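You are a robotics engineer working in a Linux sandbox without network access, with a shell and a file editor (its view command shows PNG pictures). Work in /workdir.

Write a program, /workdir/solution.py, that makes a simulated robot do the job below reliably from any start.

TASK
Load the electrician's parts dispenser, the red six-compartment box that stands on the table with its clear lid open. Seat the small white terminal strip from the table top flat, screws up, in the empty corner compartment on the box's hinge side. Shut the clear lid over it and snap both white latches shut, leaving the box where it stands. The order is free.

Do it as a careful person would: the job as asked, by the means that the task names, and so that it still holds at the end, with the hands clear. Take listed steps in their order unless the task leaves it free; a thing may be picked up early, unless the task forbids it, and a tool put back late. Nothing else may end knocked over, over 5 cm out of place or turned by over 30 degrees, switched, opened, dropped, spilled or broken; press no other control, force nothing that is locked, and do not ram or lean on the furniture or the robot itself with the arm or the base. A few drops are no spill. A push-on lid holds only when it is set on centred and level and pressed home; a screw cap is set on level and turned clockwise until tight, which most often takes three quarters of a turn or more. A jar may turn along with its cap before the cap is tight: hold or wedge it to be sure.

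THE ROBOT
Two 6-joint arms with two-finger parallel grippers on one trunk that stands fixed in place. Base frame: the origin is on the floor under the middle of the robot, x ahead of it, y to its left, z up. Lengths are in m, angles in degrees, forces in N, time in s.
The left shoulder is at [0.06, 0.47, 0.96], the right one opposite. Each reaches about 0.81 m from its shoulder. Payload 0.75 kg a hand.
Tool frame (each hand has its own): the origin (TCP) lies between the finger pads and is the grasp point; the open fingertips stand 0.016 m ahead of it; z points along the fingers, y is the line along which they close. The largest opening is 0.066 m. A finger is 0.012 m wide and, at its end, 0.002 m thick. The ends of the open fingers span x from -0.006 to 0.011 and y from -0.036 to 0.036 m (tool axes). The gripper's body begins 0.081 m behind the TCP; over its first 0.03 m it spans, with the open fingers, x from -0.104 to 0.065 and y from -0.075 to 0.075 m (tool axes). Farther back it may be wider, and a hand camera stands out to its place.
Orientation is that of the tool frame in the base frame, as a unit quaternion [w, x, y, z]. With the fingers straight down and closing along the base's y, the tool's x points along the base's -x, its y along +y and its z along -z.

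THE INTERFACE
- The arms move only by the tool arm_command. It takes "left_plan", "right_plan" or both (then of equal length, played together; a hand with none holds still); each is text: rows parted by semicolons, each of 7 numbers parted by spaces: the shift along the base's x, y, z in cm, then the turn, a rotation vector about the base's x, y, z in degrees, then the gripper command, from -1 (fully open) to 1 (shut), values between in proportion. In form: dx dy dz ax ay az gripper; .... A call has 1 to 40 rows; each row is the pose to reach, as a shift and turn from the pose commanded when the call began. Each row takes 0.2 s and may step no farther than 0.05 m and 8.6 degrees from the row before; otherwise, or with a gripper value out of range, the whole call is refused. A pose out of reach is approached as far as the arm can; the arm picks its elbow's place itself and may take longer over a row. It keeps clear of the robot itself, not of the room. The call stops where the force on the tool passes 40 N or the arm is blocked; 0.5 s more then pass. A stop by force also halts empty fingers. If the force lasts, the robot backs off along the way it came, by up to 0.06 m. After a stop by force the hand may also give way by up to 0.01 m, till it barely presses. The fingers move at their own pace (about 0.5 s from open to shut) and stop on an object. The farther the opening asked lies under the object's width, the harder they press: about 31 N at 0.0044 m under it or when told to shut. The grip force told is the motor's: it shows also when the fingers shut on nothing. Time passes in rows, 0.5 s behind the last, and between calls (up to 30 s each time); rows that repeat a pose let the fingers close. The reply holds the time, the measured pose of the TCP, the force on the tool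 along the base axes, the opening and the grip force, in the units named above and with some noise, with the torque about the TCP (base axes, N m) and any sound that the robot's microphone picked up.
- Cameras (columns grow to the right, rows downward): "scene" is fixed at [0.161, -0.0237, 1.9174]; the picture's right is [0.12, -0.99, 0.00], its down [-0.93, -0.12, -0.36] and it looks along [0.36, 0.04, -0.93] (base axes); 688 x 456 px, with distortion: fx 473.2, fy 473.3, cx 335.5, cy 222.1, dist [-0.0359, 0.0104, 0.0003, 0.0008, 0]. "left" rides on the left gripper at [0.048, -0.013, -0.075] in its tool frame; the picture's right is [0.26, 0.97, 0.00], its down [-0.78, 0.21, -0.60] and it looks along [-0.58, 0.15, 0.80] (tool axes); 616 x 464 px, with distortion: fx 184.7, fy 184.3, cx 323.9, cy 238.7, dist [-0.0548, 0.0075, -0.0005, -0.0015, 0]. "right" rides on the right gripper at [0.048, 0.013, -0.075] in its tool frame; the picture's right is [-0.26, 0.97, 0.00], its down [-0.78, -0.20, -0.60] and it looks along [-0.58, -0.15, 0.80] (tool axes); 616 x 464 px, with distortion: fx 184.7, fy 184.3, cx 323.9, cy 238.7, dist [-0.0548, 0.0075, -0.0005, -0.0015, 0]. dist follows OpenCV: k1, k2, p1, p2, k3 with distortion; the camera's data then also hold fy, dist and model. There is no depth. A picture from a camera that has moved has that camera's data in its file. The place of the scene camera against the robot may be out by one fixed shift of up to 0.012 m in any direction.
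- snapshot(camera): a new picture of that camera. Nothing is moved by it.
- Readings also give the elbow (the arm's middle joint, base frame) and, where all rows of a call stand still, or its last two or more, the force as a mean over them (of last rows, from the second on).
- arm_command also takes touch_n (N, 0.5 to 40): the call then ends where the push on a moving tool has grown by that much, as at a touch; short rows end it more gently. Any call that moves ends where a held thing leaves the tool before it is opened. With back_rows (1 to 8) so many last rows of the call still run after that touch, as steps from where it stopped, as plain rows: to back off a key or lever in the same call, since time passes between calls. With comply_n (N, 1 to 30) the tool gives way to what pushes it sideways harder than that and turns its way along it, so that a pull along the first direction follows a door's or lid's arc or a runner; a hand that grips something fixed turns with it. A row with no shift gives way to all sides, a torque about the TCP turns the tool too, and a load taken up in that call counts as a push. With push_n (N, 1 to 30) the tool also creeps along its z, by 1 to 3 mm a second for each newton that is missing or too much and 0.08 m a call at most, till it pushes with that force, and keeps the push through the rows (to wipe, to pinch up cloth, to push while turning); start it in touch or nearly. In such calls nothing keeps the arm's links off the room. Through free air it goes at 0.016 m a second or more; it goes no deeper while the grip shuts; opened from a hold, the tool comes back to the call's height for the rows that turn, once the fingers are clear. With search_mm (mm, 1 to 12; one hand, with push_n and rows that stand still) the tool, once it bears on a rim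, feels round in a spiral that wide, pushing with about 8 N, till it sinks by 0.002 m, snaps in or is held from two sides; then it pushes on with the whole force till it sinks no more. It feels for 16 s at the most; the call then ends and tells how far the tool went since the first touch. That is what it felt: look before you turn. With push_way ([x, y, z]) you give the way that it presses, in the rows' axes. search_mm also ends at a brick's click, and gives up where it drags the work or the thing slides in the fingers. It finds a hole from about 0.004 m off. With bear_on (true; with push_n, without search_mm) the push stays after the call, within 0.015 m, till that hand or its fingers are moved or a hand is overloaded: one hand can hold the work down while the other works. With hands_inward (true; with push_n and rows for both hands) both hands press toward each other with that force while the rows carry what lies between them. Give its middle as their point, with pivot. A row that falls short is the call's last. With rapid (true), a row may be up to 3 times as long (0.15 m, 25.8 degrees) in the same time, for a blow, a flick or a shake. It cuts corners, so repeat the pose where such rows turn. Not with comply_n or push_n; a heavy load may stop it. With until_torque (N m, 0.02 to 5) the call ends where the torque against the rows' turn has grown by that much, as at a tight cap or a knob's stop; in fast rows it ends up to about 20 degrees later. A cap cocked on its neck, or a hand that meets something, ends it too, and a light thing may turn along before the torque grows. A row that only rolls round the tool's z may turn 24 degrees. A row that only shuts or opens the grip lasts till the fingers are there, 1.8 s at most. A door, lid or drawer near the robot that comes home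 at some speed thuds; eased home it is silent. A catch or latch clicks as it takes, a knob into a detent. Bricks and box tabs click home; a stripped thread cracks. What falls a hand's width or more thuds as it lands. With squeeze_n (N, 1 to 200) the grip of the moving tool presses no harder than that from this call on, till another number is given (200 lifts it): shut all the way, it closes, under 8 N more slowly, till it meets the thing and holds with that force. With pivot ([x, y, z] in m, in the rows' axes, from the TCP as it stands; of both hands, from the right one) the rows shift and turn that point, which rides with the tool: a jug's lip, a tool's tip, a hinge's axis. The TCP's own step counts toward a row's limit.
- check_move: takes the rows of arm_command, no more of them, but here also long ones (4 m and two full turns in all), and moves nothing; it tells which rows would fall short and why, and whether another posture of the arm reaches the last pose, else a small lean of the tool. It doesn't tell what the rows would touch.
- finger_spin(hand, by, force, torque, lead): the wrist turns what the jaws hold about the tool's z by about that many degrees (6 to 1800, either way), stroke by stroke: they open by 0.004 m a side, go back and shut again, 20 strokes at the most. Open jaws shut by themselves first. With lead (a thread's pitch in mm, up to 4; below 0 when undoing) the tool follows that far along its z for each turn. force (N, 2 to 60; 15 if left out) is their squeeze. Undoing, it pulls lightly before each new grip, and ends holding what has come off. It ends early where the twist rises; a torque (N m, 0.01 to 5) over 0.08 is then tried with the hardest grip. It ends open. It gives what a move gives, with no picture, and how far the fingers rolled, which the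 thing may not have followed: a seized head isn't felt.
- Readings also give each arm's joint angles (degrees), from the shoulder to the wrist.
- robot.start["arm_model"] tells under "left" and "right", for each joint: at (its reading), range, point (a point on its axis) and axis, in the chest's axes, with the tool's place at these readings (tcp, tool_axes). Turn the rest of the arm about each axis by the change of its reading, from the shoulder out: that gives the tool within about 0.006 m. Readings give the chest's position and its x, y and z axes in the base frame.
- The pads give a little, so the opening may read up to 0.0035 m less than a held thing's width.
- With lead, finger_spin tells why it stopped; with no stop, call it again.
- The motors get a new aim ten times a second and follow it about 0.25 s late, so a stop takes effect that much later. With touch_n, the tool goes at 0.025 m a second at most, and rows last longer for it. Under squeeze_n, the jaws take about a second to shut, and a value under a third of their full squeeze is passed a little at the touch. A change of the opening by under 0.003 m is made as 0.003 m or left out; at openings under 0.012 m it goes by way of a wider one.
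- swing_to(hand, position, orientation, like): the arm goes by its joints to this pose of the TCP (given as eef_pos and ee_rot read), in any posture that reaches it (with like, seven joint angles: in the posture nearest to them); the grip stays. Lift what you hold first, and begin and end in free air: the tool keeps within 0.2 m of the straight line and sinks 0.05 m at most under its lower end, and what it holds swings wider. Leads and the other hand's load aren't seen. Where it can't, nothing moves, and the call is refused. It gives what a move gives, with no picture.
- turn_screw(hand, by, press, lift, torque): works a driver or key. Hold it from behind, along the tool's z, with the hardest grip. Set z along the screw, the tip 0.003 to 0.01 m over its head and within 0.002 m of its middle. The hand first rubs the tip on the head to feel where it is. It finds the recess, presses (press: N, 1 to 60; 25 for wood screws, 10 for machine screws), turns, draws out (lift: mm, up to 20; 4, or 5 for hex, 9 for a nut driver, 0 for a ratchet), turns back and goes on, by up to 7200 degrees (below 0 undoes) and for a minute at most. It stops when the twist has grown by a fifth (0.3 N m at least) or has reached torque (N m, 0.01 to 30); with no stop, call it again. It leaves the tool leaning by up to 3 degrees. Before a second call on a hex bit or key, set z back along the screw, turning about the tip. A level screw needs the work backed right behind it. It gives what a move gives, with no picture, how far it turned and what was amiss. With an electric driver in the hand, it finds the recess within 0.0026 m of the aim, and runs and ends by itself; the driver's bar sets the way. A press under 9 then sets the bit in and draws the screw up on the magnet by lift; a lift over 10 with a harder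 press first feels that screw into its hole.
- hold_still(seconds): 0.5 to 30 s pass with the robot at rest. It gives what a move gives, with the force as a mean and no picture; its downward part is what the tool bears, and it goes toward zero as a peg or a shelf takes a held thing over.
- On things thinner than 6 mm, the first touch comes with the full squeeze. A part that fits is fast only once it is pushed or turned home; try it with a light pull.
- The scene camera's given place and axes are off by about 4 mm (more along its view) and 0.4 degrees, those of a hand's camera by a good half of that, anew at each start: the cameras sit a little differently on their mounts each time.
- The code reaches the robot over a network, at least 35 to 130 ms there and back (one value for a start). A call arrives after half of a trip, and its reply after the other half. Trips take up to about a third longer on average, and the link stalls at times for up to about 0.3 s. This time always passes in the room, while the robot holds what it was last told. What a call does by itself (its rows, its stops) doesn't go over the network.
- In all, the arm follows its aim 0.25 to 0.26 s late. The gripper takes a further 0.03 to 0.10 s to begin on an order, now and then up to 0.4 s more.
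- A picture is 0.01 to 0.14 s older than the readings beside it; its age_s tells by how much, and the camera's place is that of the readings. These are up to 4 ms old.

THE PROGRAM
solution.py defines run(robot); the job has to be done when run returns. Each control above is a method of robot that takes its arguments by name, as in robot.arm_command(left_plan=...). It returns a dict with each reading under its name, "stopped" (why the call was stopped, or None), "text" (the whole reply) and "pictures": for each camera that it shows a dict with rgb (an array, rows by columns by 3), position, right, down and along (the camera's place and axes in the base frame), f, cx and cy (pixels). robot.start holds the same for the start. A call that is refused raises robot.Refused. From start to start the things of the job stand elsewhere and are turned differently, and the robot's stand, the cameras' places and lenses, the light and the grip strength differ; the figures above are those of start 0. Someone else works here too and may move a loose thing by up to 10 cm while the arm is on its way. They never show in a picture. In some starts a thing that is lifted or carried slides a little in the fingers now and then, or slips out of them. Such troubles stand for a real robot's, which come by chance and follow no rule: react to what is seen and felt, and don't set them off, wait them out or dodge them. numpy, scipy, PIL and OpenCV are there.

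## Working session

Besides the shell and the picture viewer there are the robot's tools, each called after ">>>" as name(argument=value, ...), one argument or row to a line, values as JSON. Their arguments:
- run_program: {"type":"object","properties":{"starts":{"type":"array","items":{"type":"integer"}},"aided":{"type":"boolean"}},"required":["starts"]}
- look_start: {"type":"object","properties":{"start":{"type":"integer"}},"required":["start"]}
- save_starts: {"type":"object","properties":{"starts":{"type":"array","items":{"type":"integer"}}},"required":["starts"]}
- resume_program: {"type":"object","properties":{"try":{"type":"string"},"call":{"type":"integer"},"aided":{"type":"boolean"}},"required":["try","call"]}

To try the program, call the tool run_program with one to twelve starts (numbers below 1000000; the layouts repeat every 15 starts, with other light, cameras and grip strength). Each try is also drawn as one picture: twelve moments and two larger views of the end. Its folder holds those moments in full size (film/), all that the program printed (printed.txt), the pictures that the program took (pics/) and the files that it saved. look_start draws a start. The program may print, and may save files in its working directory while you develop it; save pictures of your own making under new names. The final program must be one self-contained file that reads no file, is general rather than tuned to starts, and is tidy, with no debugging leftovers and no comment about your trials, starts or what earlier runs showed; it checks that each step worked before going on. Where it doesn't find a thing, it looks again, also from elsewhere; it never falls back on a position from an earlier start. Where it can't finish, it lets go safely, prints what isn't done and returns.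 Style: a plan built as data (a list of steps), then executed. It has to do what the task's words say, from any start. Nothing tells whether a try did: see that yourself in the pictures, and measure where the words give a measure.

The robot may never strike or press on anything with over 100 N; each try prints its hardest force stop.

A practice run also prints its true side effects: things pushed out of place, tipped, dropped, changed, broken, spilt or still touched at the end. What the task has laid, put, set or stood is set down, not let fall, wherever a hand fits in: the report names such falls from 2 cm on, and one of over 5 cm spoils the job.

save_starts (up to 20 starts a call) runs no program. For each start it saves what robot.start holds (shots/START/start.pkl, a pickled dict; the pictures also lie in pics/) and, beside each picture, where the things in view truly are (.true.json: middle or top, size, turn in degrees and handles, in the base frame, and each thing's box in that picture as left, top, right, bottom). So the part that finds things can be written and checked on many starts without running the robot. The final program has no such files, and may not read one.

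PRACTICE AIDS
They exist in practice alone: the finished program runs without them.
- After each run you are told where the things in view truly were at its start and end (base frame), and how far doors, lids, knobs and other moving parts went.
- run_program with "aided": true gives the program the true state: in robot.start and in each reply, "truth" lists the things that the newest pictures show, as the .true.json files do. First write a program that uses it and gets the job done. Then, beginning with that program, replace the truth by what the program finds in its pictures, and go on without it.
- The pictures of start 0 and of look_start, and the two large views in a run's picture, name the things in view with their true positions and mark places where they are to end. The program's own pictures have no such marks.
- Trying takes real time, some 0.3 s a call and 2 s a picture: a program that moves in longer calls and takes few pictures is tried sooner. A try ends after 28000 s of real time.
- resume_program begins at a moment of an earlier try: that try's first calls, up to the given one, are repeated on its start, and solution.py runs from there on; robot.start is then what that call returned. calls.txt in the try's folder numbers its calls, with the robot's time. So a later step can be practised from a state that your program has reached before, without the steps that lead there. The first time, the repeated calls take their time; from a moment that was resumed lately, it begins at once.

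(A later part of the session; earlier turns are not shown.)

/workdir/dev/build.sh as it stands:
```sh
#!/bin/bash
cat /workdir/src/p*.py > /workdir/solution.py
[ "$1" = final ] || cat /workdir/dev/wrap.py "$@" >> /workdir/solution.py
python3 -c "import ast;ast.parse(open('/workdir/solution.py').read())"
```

>>> run_program(
  starts=[200,201,202,203,204,205,206,207,208,209,210,211],
)

```text
start 200: the program ran to its end; ended at 238 s after 165 calls; force stops 0; side effects: none; picture: runs/036_start200/film.png
truly, at the start (base frame, m): terminal strip middle [0.487, -0.133, 0.887], turned -154.0 degrees; empty corner of the wiring compartment box top [0.566, 0.059, 0.888], turned -90.0 degrees; wiring compartment box lid middle [0.62, 0.124, 0.995], turned to 91.9 degrees (shut 0.0, open 92.0); wiring compartment box left latch middle [0.448, 0.185, 0.928], turned to 45.5 degrees (shut 0.0, open 80.0); wiring compartment box right latch middle [0.449, 0.061, 0.928], turned to 45.3 degrees (shut 0.0, open 80.0); voltage pen switch middle [0.448, 0.322, 0.903], slid to 0.0 (shut 0.0, open 0.01); voltage pen middle [0.46, 0.281, 0.889], turned -74.0 degrees; cartridge fuse middle [0.498, 0.126, 0.899], turned -87.0 degrees; wiring compartment box middle [0.533, 0.124, 0.908], turned -90.0 degrees; wire connector middle [0.503, 0.055, 0.9], turned -97.0 degrees; cartridge fuse middle [0.567, 0.186, 0.892], turned -88.0 degrees; wire connector middle [0.567, 0.12, 0.893], turned -86.0 degrees
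truly, at the end (base frame, m): terminal strip middle [0.567, 0.052, 0.893], turned 144.0 degrees; empty corner of the wiring compartment box top [0.569, 0.059, 0.886], turned -89.0 degrees; wiring compartment box lid middle [0.533, 0.121, 0.931], turned to -0.0 degrees (shut 0.0, open 92.0); wiring compartment box left latch middle [0.458, 0.182, 0.932], turned to 0.0 degrees (shut 0.0, open 80.0); wiring compartment box right latch middle [0.46, 0.058, 0.924], turned to 0.0 degrees (shut 0.0, open 80.0); voltage pen switch middle [0.446, 0.325, 0.908], slid to 0.0 (shut 0.0, open 0.01); voltage pen middle [0.458, 0.284, 0.892], turned -74.0 degrees; cartridge fuse middle [0.5, 0.124, 0.894], turned -86.0 degrees; wiring compartment box middle [0.534, 0.122, 0.907], turned -89.0 degrees; wire connector middle [0.504, 0.051, 0.891], turned -97.0 degrees; cartridge fuse middle [0.568, 0.184, 0.898], turned -86.0 degrees; wire connector middle [0.568, 0.116, 0.895], turned -85.0 degrees
truly, parts that move: wiring compartment box lid turns from 0 (shut) to 92 (open) degrees: 91.9 at the start, -0 to 92 on the way, -0 at the end; wiring compartment box left latch turns from 0 (shut) to 80 (open) degrees: 45.5 at the start, -0 to 45.7 on the way, 0 at the end; wiring compartment box right latch turns from 0 (shut) to 80 (open) degrees: 45.3 at the start, -0 to 45.4 on the way, 0 at the end; voltage pen switch slides from 0 (shut) to 10 (open) mm: 0 at the start, 0 to 0 on the way, 0 at the end; pipe bender lever turns from 0 (shut) to 100 (open) degrees: 0 at the start, 0 to 0 on the way, 0 at the end; cross-line laser switch slides from 0 (shut) to 24 (open) mm: 0 at the start, 0 to 0 on the way, 0 at the end; socket parts drawer slides from 0 (shut) to 372 (open) mm: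 0 at the start, 0 to 0 on the way, 0 at the end; last length of the pipe in the bender turns from 0 (shut) to 30 (open) degrees: 0 at the start, 0 to 0 on the way, 0 at the end
Done: the strip is seated, the lid is shut and both latches have clicked.

start 201: the program ran to its end; ended at 301 s after 188 calls; force stops 0; side effects: none; picture: runs/036_start201/film.png
truly, at the start (base frame, m): terminal strip middle [0.371, -0.033, 0.887], turned 119.0 degrees; empty corner of the wiring compartment box top [0.566, 0.059, 0.888], turned -90.0 degrees; wiring compartment box lid middle [0.62, 0.124, 0.995], turned to 91.9 degrees (shut 0.0, open 92.0); wiring compartment box left latch middle [0.448, 0.185, 0.928], turned to 45.5 degrees (shut 0.0, open 80.0); wiring compartment box right latch middle [0.449, 0.061, 0.928], turned to 45.3 degrees (shut 0.0, open 80.0); cartridge fuse middle [0.498, 0.126, 0.899], turned -87.0 degrees; voltage pen switch middle [0.448, 0.322, 0.903], slid to 0.0 (shut 0.0, open 0.01); voltage pen middle [0.46, 0.281, 0.889], turned -74.0 degrees; wire connector middle [0.503, 0.055, 0.9], turned -97.0 degrees; wiring compartment box middle [0.533, 0.124, 0.908], turned -90.0 degrees; wire connector middle [0.567, 0.12, 0.893], turned -86.0 degrees; cartridge fuse middle [0.567, 0.186, 0.892], turned -88.0 degrees
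truly, at the end (base frame, m): terminal strip middle [0.566, 0.046, 0.893], turned 149.0 degrees; empty corner of the wiring compartment box top [0.564, 0.052, 0.886], turned -87.0 degrees; wiring compartment box lid middle [0.526, 0.114, 0.929], turned to -0.0 degrees (shut 0.0, open 92.0); wiring compartment box left latch middle [0.449, 0.172, 0.929], turned to 0.0 degrees (shut 0.0, open 80.0); wiring compartment box right latch middle [0.455, 0.048, 0.924], turned to 0.0 degrees (shut 0.0, open 80.0); voltage pen switch middle [0.448, 0.323, 0.92], slid to 0.0 (shut 0.0, open 0.01); voltage pen middle [0.459, 0.284, 0.898], turned -75.0 degrees; cartridge fuse middle [0.494, 0.115, 0.893], turned -85.0 degrees; wiring compartment box middle [0.527, 0.115, 0.905], turned -87.0 degrees; wire connector middle [0.5, 0.041, 0.891], turned -94.0 degrees; cartridge fuse middle [0.561, 0.179, 0.895], turned -86.0 degrees; wire connector middle [0.563, 0.112, 0.893], turned -83.0 degrees
truly, parts that move: wiring compartment box lid turns from 0 (shut) to 92 (open) degrees: 91.9 at the start, -0 to 92 on the way, -0 at the end; wiring compartment box left latch turns from 0 (shut) to 80 (open) degrees: 45.5 at the start, -0 to 45.7 on the way, 0 at the end; wiring compartment box right latch turns from 0 (shut) to 80 (open) degrees: 45.3 at the start, -0 to 45.4 on the way, 0 at the end; voltage pen switch slides from 0 (shut) to 10 (open) mm: 0 at the start, 0 to 0 on the way, 0 at the end; pipe bender lever turns from 0 (shut) to 100 (open) degrees: 0 at the start, 0 to 0 on the way, 0 at the end; cross-line laser switch slides from 0 (shut) to 24 (open) mm: 0 at the start, 0 to 0 on the way, 0 at the end; socket parts drawer slides from 0 (shut) to 372 (open) mm: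 0 at the start, 0 to 0 on the way, 0 at the end; last length of the pipe in the bender turns from 0 (shut) to 30 (open) degrees: 0 at the start, 0 to 0 on the way, 0 at the end
Could not lay the strip ready: the strip has moved.
Done: the strip is seated, the lid is shut and both latches have clicked.

start 202: the program ran to its end; ended at 242 s after 159 calls; force stops 0; side effects: none; picture: runs/036_start202/film.png
truly, at the start (base frame, m): terminal strip middle [0.442, 0.083, 0.887], turned 139.0 degrees; empty corner of the wiring compartment box top [0.616, 0.109, 0.888], turned -90.0 degrees; wiring compartment box lid middle [0.67, 0.174, 0.995], turned to 91.9 degrees (shut 0.0, open 92.0); wiring compartment box left latch middle [0.498, 0.235, 0.928], turned to 45.5 degrees (shut 0.0, open 80.0); wiring compartment box right latch middle [0.499, 0.111, 0.928], turned to 45.3 degrees (shut 0.0, open 80.0); voltage pen switch middle [0.498, 0.372, 0.903], slid to 0.0 (shut 0.0, open 0.01); cartridge fuse middle [0.548, 0.176, 0.899], turned -87.0 degrees; voltage pen middle [0.51, 0.331, 0.889], turned -74.0 degrees; wire connector middle [0.553, 0.105, 0.9], turned -97.0 degrees; wiring compartment box middle [0.583, 0.174, 0.908], turned -90.0 degrees
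truly, at the end (base frame, m): terminal strip middle [0.62, 0.103, 0.893], turned 144.0 degrees; empty corner of the wiring compartment box top [0.62, 0.11, 0.886], turned -89.0 degrees; wiring compartment box lid middle [0.584, 0.171, 0.931], turned to -0.0 degrees (shut 0.0, open 92.0); wiring compartment box left latch middle [0.508, 0.232, 0.931], turned to 0.0 degrees (shut 0.0, open 80.0); wiring compartment box right latch middle [0.511, 0.108, 0.924], turned to 0.0 degrees (shut 0.0, open 80.0); voltage pen switch middle [0.495, 0.375, 0.908], slid to 0.0 (shut 0.0, open 0.01); voltage pen middle [0.507, 0.334, 0.892], turned -74.0 degrees; cartridge fuse middle [0.551, 0.173, 0.894], turned -86.0 degrees; wire connector middle [0.557, 0.096, 0.891], turned -97.0 degrees; wiring compartment box middle [0.585, 0.173, 0.907], turned -89.0 degrees
truly, parts that move: wiring compartment box lid turns from 0 (shut) to 92 (open) degrees: 91.9 at the start, -0 to 92 on the way, -0 at the end; wiring compartment box left latch turns from 0 (shut) to 80 (open) degrees: 45.5 at the start, -0 to 45.7 on the way, 0 at the end; wiring compartment box right latch turns from 0 (shut) to 80 (open) degrees: 45.3 at the start, -0 to 45.4 on the way, 0 at the end; voltage pen switch slides from 0 (shut) to 10 (open) mm: 0 at the start, 0 to 0 on the way, 0 at the end; cross-line laser switch slides from 0 (shut) to 24 (open) mm: 0 at the start, 0 to 0 on the way, 0 at the end; socket parts drawer slides from 0 (shut) to 372 (open) mm: 0 at the start, 0 to 0 on the way, 0 at the end; pipe bender lever turns from 0 (shut) to 100 (open) degrees: 0 at the start, 0 to 0 on the way, 0 at the end; last length of the pipe in the bender turns from 0 (shut) to 30 (open) degrees: 0 at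 the start, 0 to 0 on the way, 0 at the end
Done: the strip is seated, the lid is shut and both latches have clicked.

start 203: the program ran to its end; ended at 302 s after 188 calls; force stops 0; side effects: none; picture: runs/036_start203/film.png
truly, at the start (base frame, m): terminal strip middle [0.554, -0.033, 0.887], turned 1.0 degrees; empty corner of the wiring compartment box top [0.566, 0.059, 0.888], turned -90.0 degrees; wiring compartment box lid middle [0.62, 0.124, 0.995], turned to 91.9 degrees (shut 0.0, open 92.0); wiring compartment box left latch middle [0.448, 0.185, 0.928], turned to 45.5 degrees (shut 0.0, open 80.0); wiring compartment box right latch middle [0.449, 0.061, 0.928], turned to 45.3 degrees (shut 0.0, open 80.0); voltage pen switch middle [0.448, 0.322, 0.903], slid to 0.0 (shut 0.0, open 0.01); voltage pen middle [0.46, 0.281, 0.889], turned -74.0 degrees; cartridge fuse middle [0.498, 0.126, 0.899], turned -87.0 degrees; wiring compartment box middle [0.533, 0.124, 0.908], turned -90.0 degrees; wire connector middle [0.503, 0.055, 0.9], turned -97.0 degrees; cartridge fuse middle [0.567, 0.186, 0.892], turned -88.0 degrees; wire connector middle [0.567, 0.12, 0.893], turned -86.0 degrees
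truly, at the end (base frame, m): terminal strip middle [0.575, 0.073, 0.893], turned -30.0 degrees; empty corner of the wiring compartment box top [0.572, 0.082, 0.886], turned -90.0 degrees; wiring compartment box lid middle [0.537, 0.144, 0.931], turned to -0.0 degrees (shut 0.0, open 92.0); wiring compartment box left latch middle [0.464, 0.207, 0.931], turned to 0.0 degrees (shut 0.0, open 80.0); wiring compartment box right latch middle [0.463, 0.083, 0.924], turned to 0.0 degrees (shut 0.0, open 80.0); voltage pen switch middle [0.446, 0.358, 0.908], slid to 0.0 (shut 0.0, open 0.01); voltage pen middle [0.456, 0.316, 0.892], turned -77.0 degrees; cartridge fuse middle [0.505, 0.147, 0.894], turned -89.0 degrees; wiring compartment box middle [0.539, 0.146, 0.906], turned -90.0 degrees; wire connector middle [0.51, 0.072, 0.891], turned -96.0 degrees; cartridge fuse middle [0.575, 0.209, 0.897], turned -89.0 degrees; wire connector middle [0.572, 0.139, 0.895], turned -88.0 degrees
truly, parts that move: wiring compartment box lid turns from 0 (shut) to 92 (open) degrees: 91.9 at the start, -0 to 92 on the way, -0 at the end; wiring compartment box left latch turns from 0 (shut) to 80 (open) degrees: 45.5 at the start, -0 to 45.8 on the way, 0 at the end; wiring compartment box right latch turns from 0 (shut) to 80 (open) degrees: 45.3 at the start, -0 to 45.5 on the way, 0 at the end; voltage pen switch slides from 0 (shut) to 10 (open) mm: 0 at the start, 0 to 0 on the way, 0 at the end; cross-line laser switch slides from 0 (shut) to 24 (open) mm: 0 at the start, 0 to 0 on the way, 0 at the end; socket parts drawer slides from 0 (shut) to 372 (open) mm: 0 at the start, 0 to 0 on the way, 0 at the end; pipe bender lever turns from 0 (shut) to 100 (open) degrees: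 0 at the start, 0 to 0 on the way, 0 at the end; last length of the pipe in the bender turns from 0 (shut) to 30 (open) degrees: 0 at the start, 0 to 0 on the way, 0 at the end
Could not lay the strip ready: the strip has moved.
Done: the strip is seated, the lid is shut and both latches have clicked.

start 204: the program ran to its end; ended at 313 s after 192 calls; force stops 0; side effects: none; picture: runs/036_start204/film.png
truly, at the start (base frame, m): terminal strip middle [0.492, -0.152, 0.887], turned -125.0 degrees; empty corner of the wiring compartment box top [0.566, 0.009, 0.888], turned -90.0 degrees; wiring compartment box lid middle [0.62, 0.074, 0.995], turned to 91.9 degrees (shut 0.0, open 92.0); wiring compartment box left latch middle [0.448, 0.135, 0.928], turned to 45.5 degrees (shut 0.0, open 80.0); wiring compartment box right latch middle [0.449, 0.011, 0.928], turned to 45.3 degrees (shut 0.0, open 80.0); voltage pen switch middle [0.448, 0.272, 0.903], slid to 0.0 (shut 0.0, open 0.01); voltage pen middle [0.46, 0.231, 0.889], turned -74.0 degrees; cartridge fuse middle [0.498, 0.076, 0.899], turned -87.0 degrees; wire connector middle [0.503, 0.005, 0.9], turned -97.0 degrees; wiring compartment box middle [0.533, 0.074, 0.908], turned -90.0 degrees; cartridge fuse middle [0.567, 0.136, 0.892], turned -88.0 degrees; wire connector middle [0.567, 0.07, 0.893], turned -86.0 degrees
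truly, at the end (base frame, m): terminal strip middle [0.569, -0.003, 0.893], turned 148.0 degrees; empty corner of the wiring compartment box top [0.567, 0.004, 0.886], turned -89.0 degrees; wiring compartment box lid middle [0.531, 0.066, 0.931], turned to -0.0 degrees (shut 0.0, open 92.0); wiring compartment box left latch middle [0.455, 0.127, 0.931], turned to 0.0 degrees (shut 0.0, open 80.0); wiring compartment box right latch middle [0.458, 0.003, 0.924], turned to 0.0 degrees (shut 0.0, open 80.0); voltage pen switch middle [0.447, 0.273, 0.908], slid to 0.0 (shut 0.0, open 0.01); voltage pen middle [0.459, 0.232, 0.892], turned -74.0 degrees; cartridge fuse middle [0.498, 0.069, 0.894], turned -86.0 degrees; wiring compartment box middle [0.532, 0.068, 0.907], turned -89.0 degrees; wire connector middle [0.503, -0.003, 0.891], turned -94.0 degrees; cartridge fuse middle [0.565, 0.131, 0.898], turned -86.0 degrees; wire connector middle [0.567, 0.063, 0.895], turned -85.0 degrees
truly, parts that move: wiring compartment box lid turns from 0 (shut) to 92 (open) degrees: 91.9 at the start, -0 to 92 on the way, -0 at the end; wiring compartment box left latch turns from 0 (shut) to 80 (open) degrees: 45.5 at the start, -0 to 45.7 on the way, 0 at the end; wiring compartment box right latch turns from 0 (shut) to 80 (open) degrees: 45.3 at the start, -0 to 45.3 on the way, 0 at the end; voltage pen switch slides from 0 (shut) to 10 (open) mm: 0 at the start, 0 to 0 on the way, 0 at the end; pipe bender lever turns from 0 (shut) to 100 (open) degrees: 0 at the start, 0 to 0 on the way, 0 at the end; cross-line laser switch slides from 0 (shut) to 24 (open) mm: 0 at the start, 0 to 0 on the way, 0 at the end; socket parts drawer slides from 0 (shut) to 372 (open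) mm: 0 at the start, 0 to 0 on the way, 0 at the end; last length of the pipe in the bender turns from 0 (shut) to 30 (open) degrees: 0 at the start, 0 to 0 on the way, 0 at the end
Could not lay the strip ready: the strip has moved.
Done: the strip is seated, the lid is shut and both latches have clicked.

start 205: the program ran to its end; ended at 248 s after 163 calls; force stops 0; side effects: none; picture: runs/036_start205/film.png
truly, at the start (base frame, m): terminal strip middle [0.602, -0.081, 0.887], turned -162.0 degrees; empty corner of the wiring compartment box top [0.566, 0.009, 0.888], turned -90.0 degrees; wiring compartment box lid middle [0.62, 0.074, 0.995], turned to 91.9 degrees (shut 0.0, open 92.0); wiring compartment box left latch middle [0.448, 0.135, 0.928], turned to 45.5 degrees (shut 0.0, open 80.0); wiring compartment box right latch middle [0.449, 0.011, 0.928], turned to 45.3 degrees (shut 0.0, open 80.0); voltage pen switch middle [0.448, 0.272, 0.903], slid to 0.0 (shut 0.0, open 0.01); voltage pen middle [0.46, 0.231, 0.889], turned -74.0 degrees; cartridge fuse middle [0.498, 0.076, 0.899], turned -87.0 degrees; wiring compartment box middle [0.533, 0.074, 0.908], turned -90.0 degrees; wire connector middle [0.503, 0.005, 0.9], turned -97.0 degrees; cartridge fuse middle [0.567, 0.136, 0.892], turned -88.0 degrees; wire connector middle [0.567, 0.07, 0.893], turned -86.0 degrees
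truly, at the end (base frame, m): terminal strip middle [0.57, -0.008, 0.893], turned 152.0 degrees; empty corner of the wiring compartment box top [0.571, 0.0, 0.886], turned -88.0 degrees; wiring compartment box lid middle [0.533, 0.062, 0.93], turned to -0.0 degrees (shut 0.0, open 92.0); wiring compartment box left latch middle [0.457, 0.122, 0.929], turned to 0.0 degrees (shut 0.0, open 80.0); wiring compartment box right latch middle [0.461, -0.002, 0.924], turned to 0.0 degrees (shut 0.0, open 80.0); voltage pen switch middle [0.447, 0.27, 0.919], slid to 0.0 (shut 0.0, open 0.01); voltage pen middle [0.458, 0.231, 0.898], turned -75.0 degrees; cartridge fuse middle [0.5, 0.064, 0.893], turned -87.0 degrees; wiring compartment box middle [0.535, 0.063, 0.905], turned -88.0 degrees; cartridge fuse middle [0.569, 0.127, 0.895], turned -84.0 degrees; wire connector middle [0.509, -0.016, 0.891], turned -91.0 degrees; wire connector middle [0.57, 0.06, 0.894], turned -85.0 degrees
truly, parts that move: wiring compartment box lid turns from 0 (shut) to 92 (open) degrees: 91.9 at the start, -0 to 92 on the way, -0 at the end; wiring compartment box left latch turns from 0 (shut) to 80 (open) degrees: 45.5 at the start, -0 to 45.7 on the way, 0 at the end; wiring compartment box right latch turns from 0 (shut) to 80 (open) degrees: 45.3 at the start, -0 to 45.4 on the way, 0 at the end; voltage pen switch slides from 0 (shut) to 10 (open) mm: 0 at the start, 0 to 0 on the way, 0 at the end; pipe bender lever turns from 0 (shut) to 100 (open) degrees: 0 at the start, 0 to 0 on the way, 0 at the end; cross-line laser switch slides from 0 (shut) to 24 (open) mm: 0 at the start, 0 to 0 on the way, 0 at the end; socket parts drawer slides from 0 (shut) to 372 (open) mm: 0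 at the start, 0 to 0 on the way, 0 at the end; last length of the pipe in the bender turns from 0 (shut) to 30 (open) degrees: 0 at the start, 0 to 0 on the way, 0 at the end
Done: the strip is seated, the lid is shut and both latches have clicked.

start 206: the program ran to its end; ended at 242 s after 163 calls; force stops 0; side effects: none; picture: runs/036_start206/film.png
truly, at the start (base frame, m): terminal strip middle [0.498, -0.091, 0.887], turned 152.0 degrees; empty corner of the wiring compartment box top [0.566, 0.059, 0.888], turned -90.0 degrees; wiring compartment box lid middle [0.62, 0.124, 0.995], turned to 91.9 degrees (shut 0.0, open 92.0); wiring compartment box left latch middle [0.448, 0.185, 0.928], turned to 45.5 degrees (shut 0.0, open 80.0); wiring compartment box right latch middle [0.449, 0.061, 0.928], turned to 45.3 degrees (shut 0.0, open 80.0); voltage pen switch middle [0.448, 0.322, 0.903], slid to 0.0 (shut 0.0, open 0.01); voltage pen middle [0.46, 0.281, 0.889], turned -74.0 degrees; cartridge fuse middle [0.498, 0.126, 0.899], turned -87.0 degrees; wiring compartment box middle [0.533, 0.124, 0.908], turned -90.0 degrees; wire connector middle [0.503, 0.055, 0.9], turned -97.0 degrees; cartridge fuse middle [0.567, 0.186, 0.892], turned -88.0 degrees; wire connector middle [0.567, 0.12, 0.893], turned -86.0 degrees
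truly, at the end (base frame, m): terminal strip middle [0.575, 0.046, 0.893], turned 151.0 degrees; empty corner of the wiring compartment box top [0.575, 0.051, 0.886], turned -87.0 degrees; wiring compartment box lid middle [0.537, 0.113, 0.929], turned to -0.0 degrees (shut 0.0, open 92.0); wiring compartment box left latch middle [0.46, 0.172, 0.929], turned to 0.0 degrees (shut 0.0, open 80.0); wiring compartment box right latch middle [0.466, 0.048, 0.924], turned to 0.0 degrees (shut 0.0, open 80.0); voltage pen switch middle [0.446, 0.322, 0.92], slid to 0.0 (shut 0.0, open 0.01); voltage pen middle [0.457, 0.283, 0.898], turned -74.0 degrees; cartridge fuse middle [0.505, 0.114, 0.893], turned -86.0 degrees; wiring compartment box middle [0.538, 0.114, 0.905], turned -87.0 degrees; cartridge fuse middle [0.57, 0.18, 0.895], turned -84.0 degrees; wire connector middle [0.511, 0.042, 0.891], turned -95.0 degrees; wire connector middle [0.572, 0.111, 0.893], turned -83.0 degrees
truly, parts that move: wiring compartment box lid turns from 0 (shut) to 92 (open) degrees: 91.9 at the start, -0 to 92 on the way, -0 at the end; wiring compartment box left latch turns from 0 (shut) to 80 (open) degrees: 45.5 at the start, -0 to 45.7 on the way, 0 at the end; wiring compartment box right latch turns from 0 (shut) to 80 (open) degrees: 45.3 at the start, -0 to 45.3 on the way, 0 at the end; voltage pen switch slides from 0 (shut) to 10 (open) mm: 0 at the start, 0 to 0 on the way, 0 at the end; pipe bender lever turns from 0 (shut) to 100 (open) degrees: 0 at the start, 0 to 0 on the way, 0 at the end; cross-line laser switch slides from 0 (shut) to 24 (open) mm: 0 at the start, 0 to 0 on the way, 0 at the end; socket parts drawer slides from 0 (shut) to 372 (open) mm: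 0 at the start, 0 to 0 on the way, 0 at the end; last length of the pipe in the bender turns from 0 (shut) to 30 (open) degrees: 0 at the start, 0 to 0 on the way, 0 at the end
Done: the strip is seated, the lid is shut and both latches have clicked.

start 207: the program ran to its end; ended at 233 s after 160 calls; force stops 0; side effects: none; picture: runs/036_start207/film.png
truly, at the start (base frame, m): terminal strip middle [0.425, 0.014, 0.887], turned 173.0 degrees; empty corner of the wiring compartment box top [0.616, 0.109, 0.888], turned -90.0 degrees; wiring compartment box lid middle [0.67, 0.174, 0.995], turned to 91.9 degrees (shut 0.0, open 92.0); wiring compartment box left latch middle [0.498, 0.235, 0.928], turned to 45.5 degrees (shut 0.0, open 80.0); wiring compartment box right latch middle [0.499, 0.111, 0.928], turned to 45.3 degrees (shut 0.0, open 80.0); voltage pen switch middle [0.498, 0.372, 0.903], slid to 0.0 (shut 0.0, open 0.01); voltage pen middle [0.51, 0.331, 0.889], turned -74.0 degrees; cartridge fuse middle [0.548, 0.176, 0.899], turned -87.0 degrees; wire connector middle [0.553, 0.105, 0.9], turned -97.0 degrees; wiring compartment box middle [0.583, 0.174, 0.908], turned -90.0 degrees
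truly, at the end (base frame, m): terminal strip middle [0.621, 0.101, 0.893], turned 147.0 degrees; empty corner of the wiring compartment box top [0.623, 0.109, 0.886], turned -88.0 degrees; wiring compartment box lid middle [0.586, 0.17, 0.931], turned to -0.0 degrees (shut 0.0, open 92.0); wiring compartment box left latch middle [0.51, 0.23, 0.931], turned to 0.0 degrees (shut 0.0, open 80.0); wiring compartment box right latch middle [0.514, 0.106, 0.924], turned to 0.0 degrees (shut 0.0, open 80.0); voltage pen switch middle [0.495, 0.374, 0.908], slid to 0.0 (shut 0.0, open 0.01); voltage pen middle [0.507, 0.334, 0.892], turned -73.0 degrees; cartridge fuse middle [0.555, 0.172, 0.894], turned -86.0 degrees; wire connector middle [0.556, 0.097, 0.891], turned -83.0 degrees; wiring compartment box middle [0.587, 0.172, 0.907], turned -88.0 degrees
truly, parts that move: wiring compartment box lid turns from 0 (shut) to 92 (open) degrees: 91.9 at the start, -0 to 92 on the way, -0 at the end; wiring compartment box left latch turns from 0 (shut) to 80 (open) degrees: 45.5 at the start, -0 to 45.7 on the way, 0 at the end; wiring compartment box right latch turns from 0 (shut) to 80 (open) degrees: 45.3 at the start, -0 to 45.4 on the way, 0 at the end; voltage pen switch slides from 0 (shut) to 10 (open) mm: 0 at the start, 0 to 0 on the way, 0 at the end; socket parts drawer slides from 0 (shut) to 372 (open) mm: 0 at the start, 0 to 0 on the way, 0 at the end; cross-line laser switch slides from 0 (shut) to 24 (open) mm: 0 at the start, 0 to 0 on the way, 0 at the end; pipe bender lever turns from 0 (shut) to 100 (open) degrees: 0 at the start, 0 to 0 on the way, 0 at the end; last length of the pipe in the bender turns from 0 (shut) to 30 (open) degrees: 0 at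 the start, 0 to 0 on the way, 0 at the end
Done: the strip is seated, the lid is shut and both latches have clicked.

start 208: the program ran to its end; ended at 313 s after 202 calls; force stops 1, the hardest at 40 N; side effects: none; picture: runs/036_start208/film.png
truly, at the start (base frame, m): terminal strip middle [0.569, -0.049, 0.887], turned 56.0 degrees; empty corner of the wiring compartment box top [0.566, 0.059, 0.888], turned -90.0 degrees; wiring compartment box lid middle [0.62, 0.124, 0.995], turned to 91.9 degrees (shut 0.0, open 92.0); wiring compartment box left latch middle [0.448, 0.185, 0.928], turned to 45.5 degrees (shut 0.0, open 80.0); wiring compartment box right latch middle [0.449, 0.061, 0.928], turned to 45.3 degrees (shut 0.0, open 80.0); voltage pen switch middle [0.448, 0.322, 0.903], slid to 0.0 (shut 0.0, open 0.01); voltage pen middle [0.46, 0.281, 0.889], turned -74.0 degrees; cartridge fuse middle [0.498, 0.126, 0.899], turned -87.0 degrees; wiring compartment box middle [0.533, 0.124, 0.908], turned -90.0 degrees; wire connector middle [0.503, 0.055, 0.9], turned -97.0 degrees; cartridge fuse middle [0.567, 0.186, 0.892], turned -88.0 degrees; wire connector middle [0.567, 0.12, 0.893], turned -86.0 degrees
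truly, at the end (base frame, m): terminal strip middle [0.57, 0.051, 0.893], turned -30.0 degrees; empty corner of the wiring compartment box top [0.572, 0.054, 0.886], turned -88.0 degrees; wiring compartment box lid middle [0.535, 0.116, 0.931], turned to -0.0 degrees (shut 0.0, open 92.0); wiring compartment box left latch middle [0.46, 0.176, 0.931], turned to 0.0 degrees (shut 0.0, open 80.0); wiring compartment box right latch middle [0.463, 0.052, 0.924], turned to 0.0 degrees (shut 0.0, open 80.0); voltage pen switch middle [0.446, 0.325, 0.908], slid to 0.0 (shut 0.0, open 0.01); voltage pen middle [0.458, 0.283, 0.892], turned -74.0 degrees; cartridge fuse middle [0.502, 0.119, 0.894], turned -87.0 degrees; wiring compartment box middle [0.537, 0.117, 0.906], turned -88.0 degrees; cartridge fuse middle [0.57, 0.182, 0.898], turned -86.0 degrees; wire connector middle [0.509, 0.046, 0.891], turned -96.0 degrees; wire connector middle [0.571, 0.113, 0.895], turned -84.0 degrees
truly, parts that move: wiring compartment box lid turns from 0 (shut) to 92 (open) degrees: 91.9 at the start, -0 to 91.9 on the way, -0 at the end; wiring compartment box left latch turns from 0 (shut) to 80 (open) degrees: 45.5 at the start, -0 to 45.7 on the way, 0 at the end; wiring compartment box right latch turns from 0 (shut) to 80 (open) degrees: 45.3 at the start, -0 to 45.3 on the way, 0 at the end; voltage pen switch slides from 0 (shut) to 10 (open) mm: 0 at the start, 0 to 0 on the way, 0 at the end; pipe bender lever turns from 0 (shut) to 100 (open) degrees: 0 at the start, 0 to 0 on the way, 0 at the end; cross-line laser switch slides from 0 (shut) to 24 (open) mm: 0 at the start, 0 to 0 on the way, 0 at the end; socket parts drawer slides from 0 (shut) to 372 (open) mm: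 0 at the start, 0 to 0 on the way, 0 at the end; last length of the pipe in the bender turns from 0 (shut) to 30 (open) degrees: 0 at the start, 0 to 0 on the way, 0 at the end
Could not carry the strip: the left arm was stopped: stopped in row 1 (left hand): the held thing left the tool; the commanded pose is now the measured one.
Done: the strip is seated, the lid is shut and both latches have clicked.

start 209: the program ran to its end; ended at 245 s after 166 calls; force stops 0; side effects: none; picture: runs/036_start209/film.png
truly, at the start (base frame, m): terminal strip middle [0.556, 0.063, 0.887], turned -113.0 degrees; empty corner of the wiring compartment box top [0.566, 0.159, 0.888], turned -90.0 degrees; wiring compartment box lid middle [0.62, 0.224, 0.995], turned to 91.9 degrees (shut 0.0, open 92.0); wiring compartment box left latch middle [0.448, 0.285, 0.928], turned to 45.5 degrees (shut 0.0, open 80.0); wiring compartment box right latch middle [0.449, 0.161, 0.928], turned to 45.3 degrees (shut 0.0, open 80.0); voltage pen switch middle [0.448, 0.422, 0.903], slid to 0.0 (shut 0.0, open 0.01); voltage pen middle [0.46, 0.381, 0.889], turned -74.0 degrees; cartridge fuse middle [0.498, 0.226, 0.899], turned -87.0 degrees; wiring compartment box middle [0.533, 0.224, 0.908], turned -90.0 degrees; cartridge fuse middle [0.567, 0.286, 0.892], turned -88.0 degrees; wire connector middle [0.503, 0.155, 0.9], turned -97.0 degrees; wire connector middle [0.567, 0.22, 0.893], turned -86.0 degrees; cabinet lift pawl middle [0.665, -0.723, 1.086], turned to 0.0 degrees (shut 0.0, open 40.0)
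truly, at the end (base frame, m): terminal strip middle [0.581, 0.147, 0.893], turned -37.0 degrees; empty corner of the wiring compartment box top [0.582, 0.151, 0.886], turned -89.0 degrees; wiring compartment box lid middle [0.546, 0.213, 0.931], turned to -0.0 degrees (shut 0.0, open 92.0); wiring compartment box left latch middle [0.472, 0.275, 0.931], turned to 0.0 degrees (shut 0.0, open 80.0); wiring compartment box right latch middle [0.473, 0.151, 0.924], turned to 0.0 degrees (shut 0.0, open 80.0); voltage pen switch middle [0.446, 0.422, 0.908], slid to 0.0 (shut 0.0, open 0.01); voltage pen middle [0.459, 0.382, 0.892], turned -73.0 degrees; cartridge fuse middle [0.512, 0.216, 0.894], turned -87.0 degrees; wiring compartment box middle [0.548, 0.215, 0.906], turned -89.0 degrees; cartridge fuse middle [0.582, 0.275, 0.897], turned -87.0 degrees; wire connector middle [0.517, 0.141, 0.891], turned -98.0 degrees; wire connector middle [0.581, 0.209, 0.895], turned -86.0 degrees
truly, parts that move: wiring compartment box lid turns from 0 (shut) to 92 (open) degrees: 91.9 at the start, -0 to 92 on the way, -0 at the end; wiring compartment box left latch turns from 0 (shut) to 80 (open) degrees: 45.5 at the start, -0 to 45.7 on the way, 0 at the end; wiring compartment box right latch turns from 0 (shut) to 80 (open) degrees: 45.3 at the start, -0 to 45.3 on the way, 0 at the end; voltage pen switch slides from 0 (shut) to 10 (open) mm: 0 at the start, 0 to 0 on the way, 0 at the end; cabinet lift pawl turns from 0 (shut) to 40 (open) degrees: 0 at the start, 0 to 0 on the way, 0 at the end; cross-line laser switch slides from 0 (shut) to 24 (open) mm: 0 at the start, 0 to 0 on the way, 0 at the end; socket parts drawer slides from 0 (shut) to 372 (open) mm: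 0 at the start, 0 to 0 on the way, 0 at the end; cable detector switch slides from 0 (shut) to 12 (open) mm: 0 at the start, 0 to 0 on the way, 0 at the end
Done: the strip is seated, the lid is shut and both latches have clicked.

start 210: the program ran to its end; ended at 275 s after 195 calls; force stops 0; side effects: none; picture: runs/036_start210/film.png
truly, at the start (base frame, m): terminal strip middle [0.432, -0.13, 0.887], turned -64.0 degrees; empty corner of the wiring compartment box top [0.616, 0.059, 0.888], turned -90.0 degrees; wiring compartment box lid middle [0.67, 0.124, 0.995], turned to 91.9 degrees (shut 0.0, open 92.0); wiring compartment box left latch middle [0.498, 0.185, 0.928], turned to 45.5 degrees (shut 0.0, open 80.0); wiring compartment box right latch middle [0.499, 0.061, 0.928], turned to 45.3 degrees (shut 0.0, open 80.0); cartridge fuse middle [0.548, 0.126, 0.899], turned -87.0 degrees; voltage pen switch middle [0.498, 0.322, 0.903], slid to 0.0 (shut 0.0, open 0.01); voltage pen middle [0.51, 0.281, 0.889], turned -74.0 degrees; wire connector middle [0.553, 0.055, 0.9], turned -97.0 degrees; wiring compartment box middle [0.583, 0.124, 0.908], turned -90.0 degrees
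truly, at the end (base frame, m): terminal strip middle [0.63, 0.064, 0.893], turned -39.0 degrees; empty corner of the wiring compartment box top [0.627, 0.07, 0.886], turned -90.0 degrees; wiring compartment box lid middle [0.592, 0.133, 0.931], turned to -0.0 degrees (shut 0.0, open 92.0); wiring compartment box left latch middle [0.518, 0.194, 0.931], turned to 0.0 degrees (shut 0.0, open 80.0); wiring compartment box right latch middle [0.518, 0.071, 0.924], turned to 0.0 degrees (shut 0.0, open 80.0); voltage pen switch middle [0.486, 0.336, 0.908], slid to 0.0 (shut 0.0, open 0.01); voltage pen middle [0.499, 0.295, 0.892], turned -72.0 degrees; cartridge fuse middle [0.561, 0.133, 0.894], turned -86.0 degrees; wire connector middle [0.569, 0.059, 0.891], turned -102.0 degrees
truly, parts that move: wiring compartment box lid turns from 0 (shut) to 92 (open) degrees: 91.9 at the start, -0 to 92 on the way, -0 at the end; wiring compartment box left latch turns from 0 (shut) to 80 (open) degrees: 45.5 at the start, -0 to 45.7 on the way, 0 at the end; wiring compartment box right latch turns from 0 (shut) to 80 (open) degrees: 45.3 at the start, -0 to 45.4 on the way, 0 at the end; voltage pen switch slides from 0 (shut) to 10 (open) mm: 0 at the start, 0 to 0 on the way, 0 at the end; cross-line laser switch slides from 0 (shut) to 24 (open) mm: 0 at the start, 0 to 0 on the way, 0 at the end; socket parts drawer slides from 0 (shut) to 372 (open) mm: 0 at the start, 0 to 0 on the way, 0 at the end; pipe bender lever turns from 0 (shut) to 100 (open) degrees: 0 at the start, 0 to 0 on the way, 0 at the end; last length of the pipe in the bender turns from 0 (shut) to 30 (open) degrees: 0 at the start, 0 to 0 on the way, 0 at the end
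Could not snap the left latch: the latch has not taken.
Done: the strip is seated, the lid is shut and both latches have clicked.

start 211: the program ran to its end; ended at 326 s after 227 calls; force stops 0; side effects: none; picture: runs/036_start211/film.png
truly, at the start (base frame, m): terminal strip middle [0.451, -0.051, 0.887], turned -106.0 degrees; empty corner of the wiring compartment box top [0.616, 0.109, 0.888], turned -90.0 degrees; wiring compartment box lid middle [0.67, 0.174, 0.995], turned to 91.9 degrees (shut 0.0, open 92.0); wiring compartment box left latch middle [0.498, 0.235, 0.928], turned to 45.5 degrees (shut 0.0, open 80.0); wiring compartment box right latch middle [0.499, 0.111, 0.928], turned to 45.3 degrees (shut 0.0, open 80.0); voltage pen switch middle [0.498, 0.372, 0.903], slid to 0.0 (shut 0.0, open 0.01); voltage pen middle [0.51, 0.331, 0.889], turned -74.0 degrees; cartridge fuse middle [0.548, 0.176, 0.899], turned -87.0 degrees; wiring compartment box middle [0.583, 0.174, 0.908], turned -90.0 degrees; wire connector middle [0.553, 0.105, 0.9], turned -97.0 degrees; cartridge fuse middle [0.617, 0.236, 0.892], turned -88.0 degrees
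truly, at the end (base frame, m): terminal strip middle [0.636, 0.079, 0.891], turned -37.0 degrees; empty corner of the wiring compartment box top [0.638, 0.083, 0.884], turned -86.0 degrees; wiring compartment box lid middle [0.599, 0.146, 0.925], turned to -0.0 degrees (shut 0.0, open 92.0); wiring compartment box left latch middle [0.521, 0.203, 0.922], turned to 0.0 degrees (shut 0.0, open 80.0); wiring compartment box right latch middle [0.529, 0.079, 0.922], turned to 0.0 degrees (shut 0.0, open 80.0); voltage pen switch middle [0.495, 0.373, 0.903], slid to 0.0 (shut 0.0, open 0.01); voltage pen middle [0.508, 0.331, 0.889], turned -72.0 degrees; cartridge fuse middle [0.564, 0.145, 0.889], turned -84.0 degrees
truly, parts that move: wiring compartment box lid turns from 0 (shut) to 92 (open) degrees: 91.9 at the start, -0 to 92 on the way, -0 at the end; wiring compartment box left latch turns from 0 (shut) to 80 (open) degrees: 45.5 at the start, -0 to 45.8 on the way, 0 at the end; wiring compartment box right latch turns from 0 (shut) to 80 (open) degrees: 45.3 at the start, -0 to 45.4 on the way, 0 at the end; voltage pen switch slides from 0 (shut) to 10 (open) mm: 0 at the start, 0 to 0 on the way, 0 at the end; socket parts drawer slides from 0 (shut) to 372 (open) mm: 0 at the start, 0 to 0 on the way, 0 at the end; cross-line laser switch slides from 0 (shut) to 24 (open) mm: 0 at the start, 0 to 0 on the way, 0 at the end; pipe bender lever turns from 0 (shut) to 100 (open) degrees: 0 at the start, 0 to 0 on the way, 0 at the end; last length of the pipe in the bender turns from 0 (shut) to 30 (open) degrees: 0 at the start, 0 to 0 on the way, 0 at the end
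Could not snap the left latch: the latch has not taken.
Could not snap the left latch: the latch has not taken.
Done: the strip is seated, the lid is shut and both latches have clicked.
```

View /workdir/runs/036_start211/film.png

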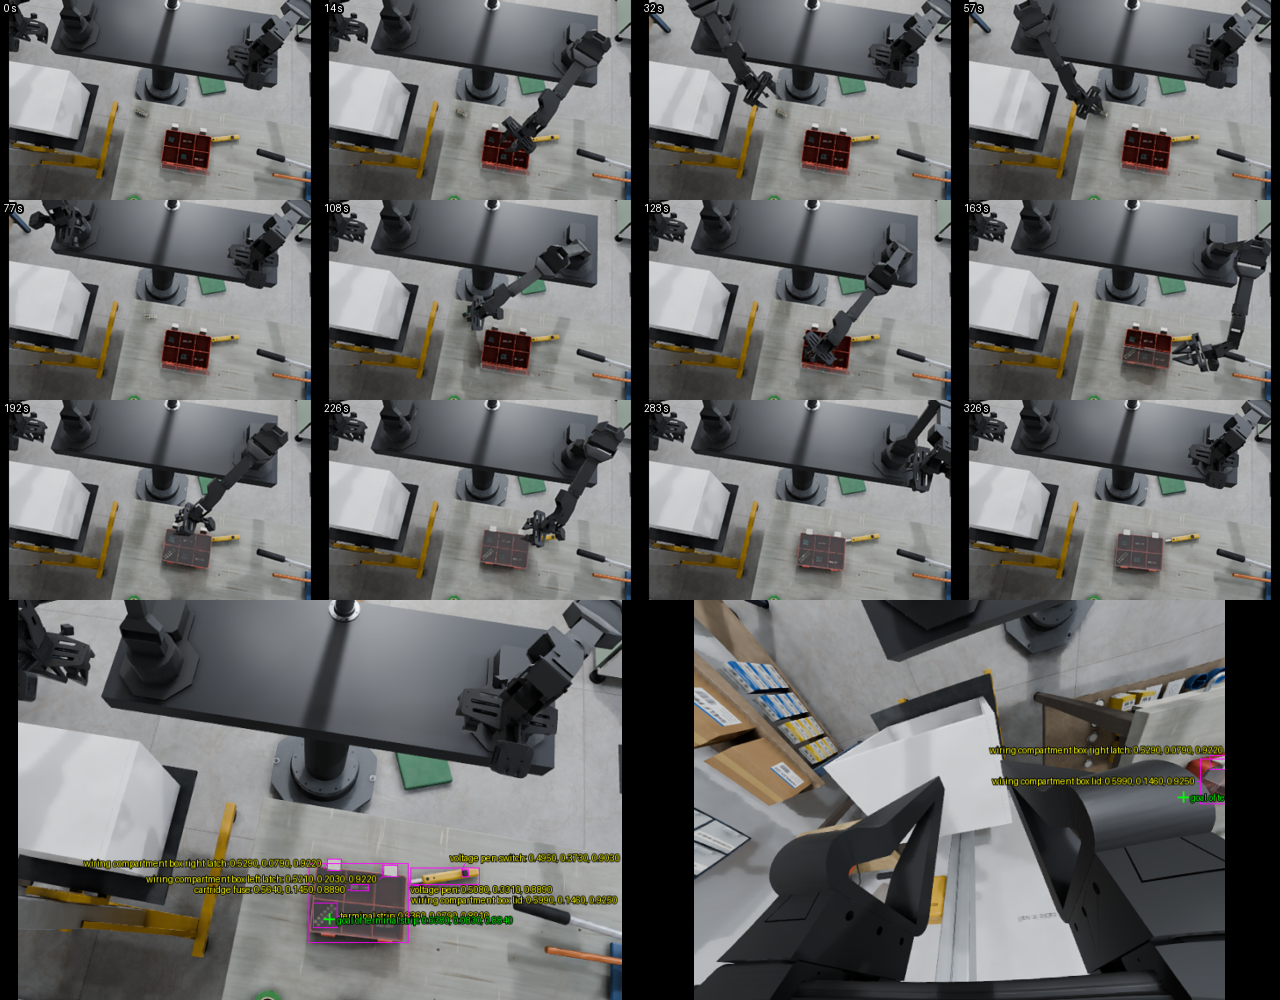

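```bash
cd /workdir; cp solution.py dev/final_036.py; for f in runs/0[23]*/trace.txt; do n=$(grep -c "latch has not taken\|did not click" $f); [ $n -gt 0 ] && echo $f $n; done; ls runs/036_start211/pics | wc -l; cat runs/036_start211/calls.txt | tail -100 | awk '{printf "%s:%s ", $1, substr($4,1,3)}'
```

```text
runs/022_start0/trace.txt 2
runs/022_start9/trace.txt 4
runs/027_start122/trace.txt 1
runs/029_start126/trace.txt 1
runs/033_start146/trace.txt 1
116
128:arm 129:arm 130:arm 131:arm 132:arm 133:sna 134:swi 135:swi 136:swi 137:arm 138:sna 139:arm 140:sna 141:arm 142:sna 143:arm 144:arm 145:arm 146:arm 147:arm 148:arm 149:arm 150:arm 151:arm 152:arm 153:arm 154:arm 155:arm 156:arm 157:arm 158:arm 159:arm 160:sna 161:arm 162:swi 163:swi 164:swi 165:swi 166:swi 167:swi 168:arm 169:sna 170:arm 171:sna 172:arm 173:sna 174:arm 175:sna 176:arm 177:arm 178:arm 179:arm 180:arm 181:arm 182:arm 183:arm 184:arm 185:arm 186:arm 187:arm 188:arm 189:arm 190:arm 191:arm 192:arm 193:sna 194:arm 195:swi 196:swi 197:swi 198:swi 199:swi 200:swi 201:arm 202:sna 203:arm 204:sna 205:arm 206:sna 207:arm 208:sna 209:arm 210:arm 211:arm 212:arm 213:arm 214:arm 215:arm 216:arm 217:arm 218:arm 219:arm 220:arm 221:arm 222:arm 223:sna 224:arm 225:swi 226:swi 227:swi 
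```

```bash
cd /workdir/dev; ./build.sh; echo ok
```

```text
ok
```

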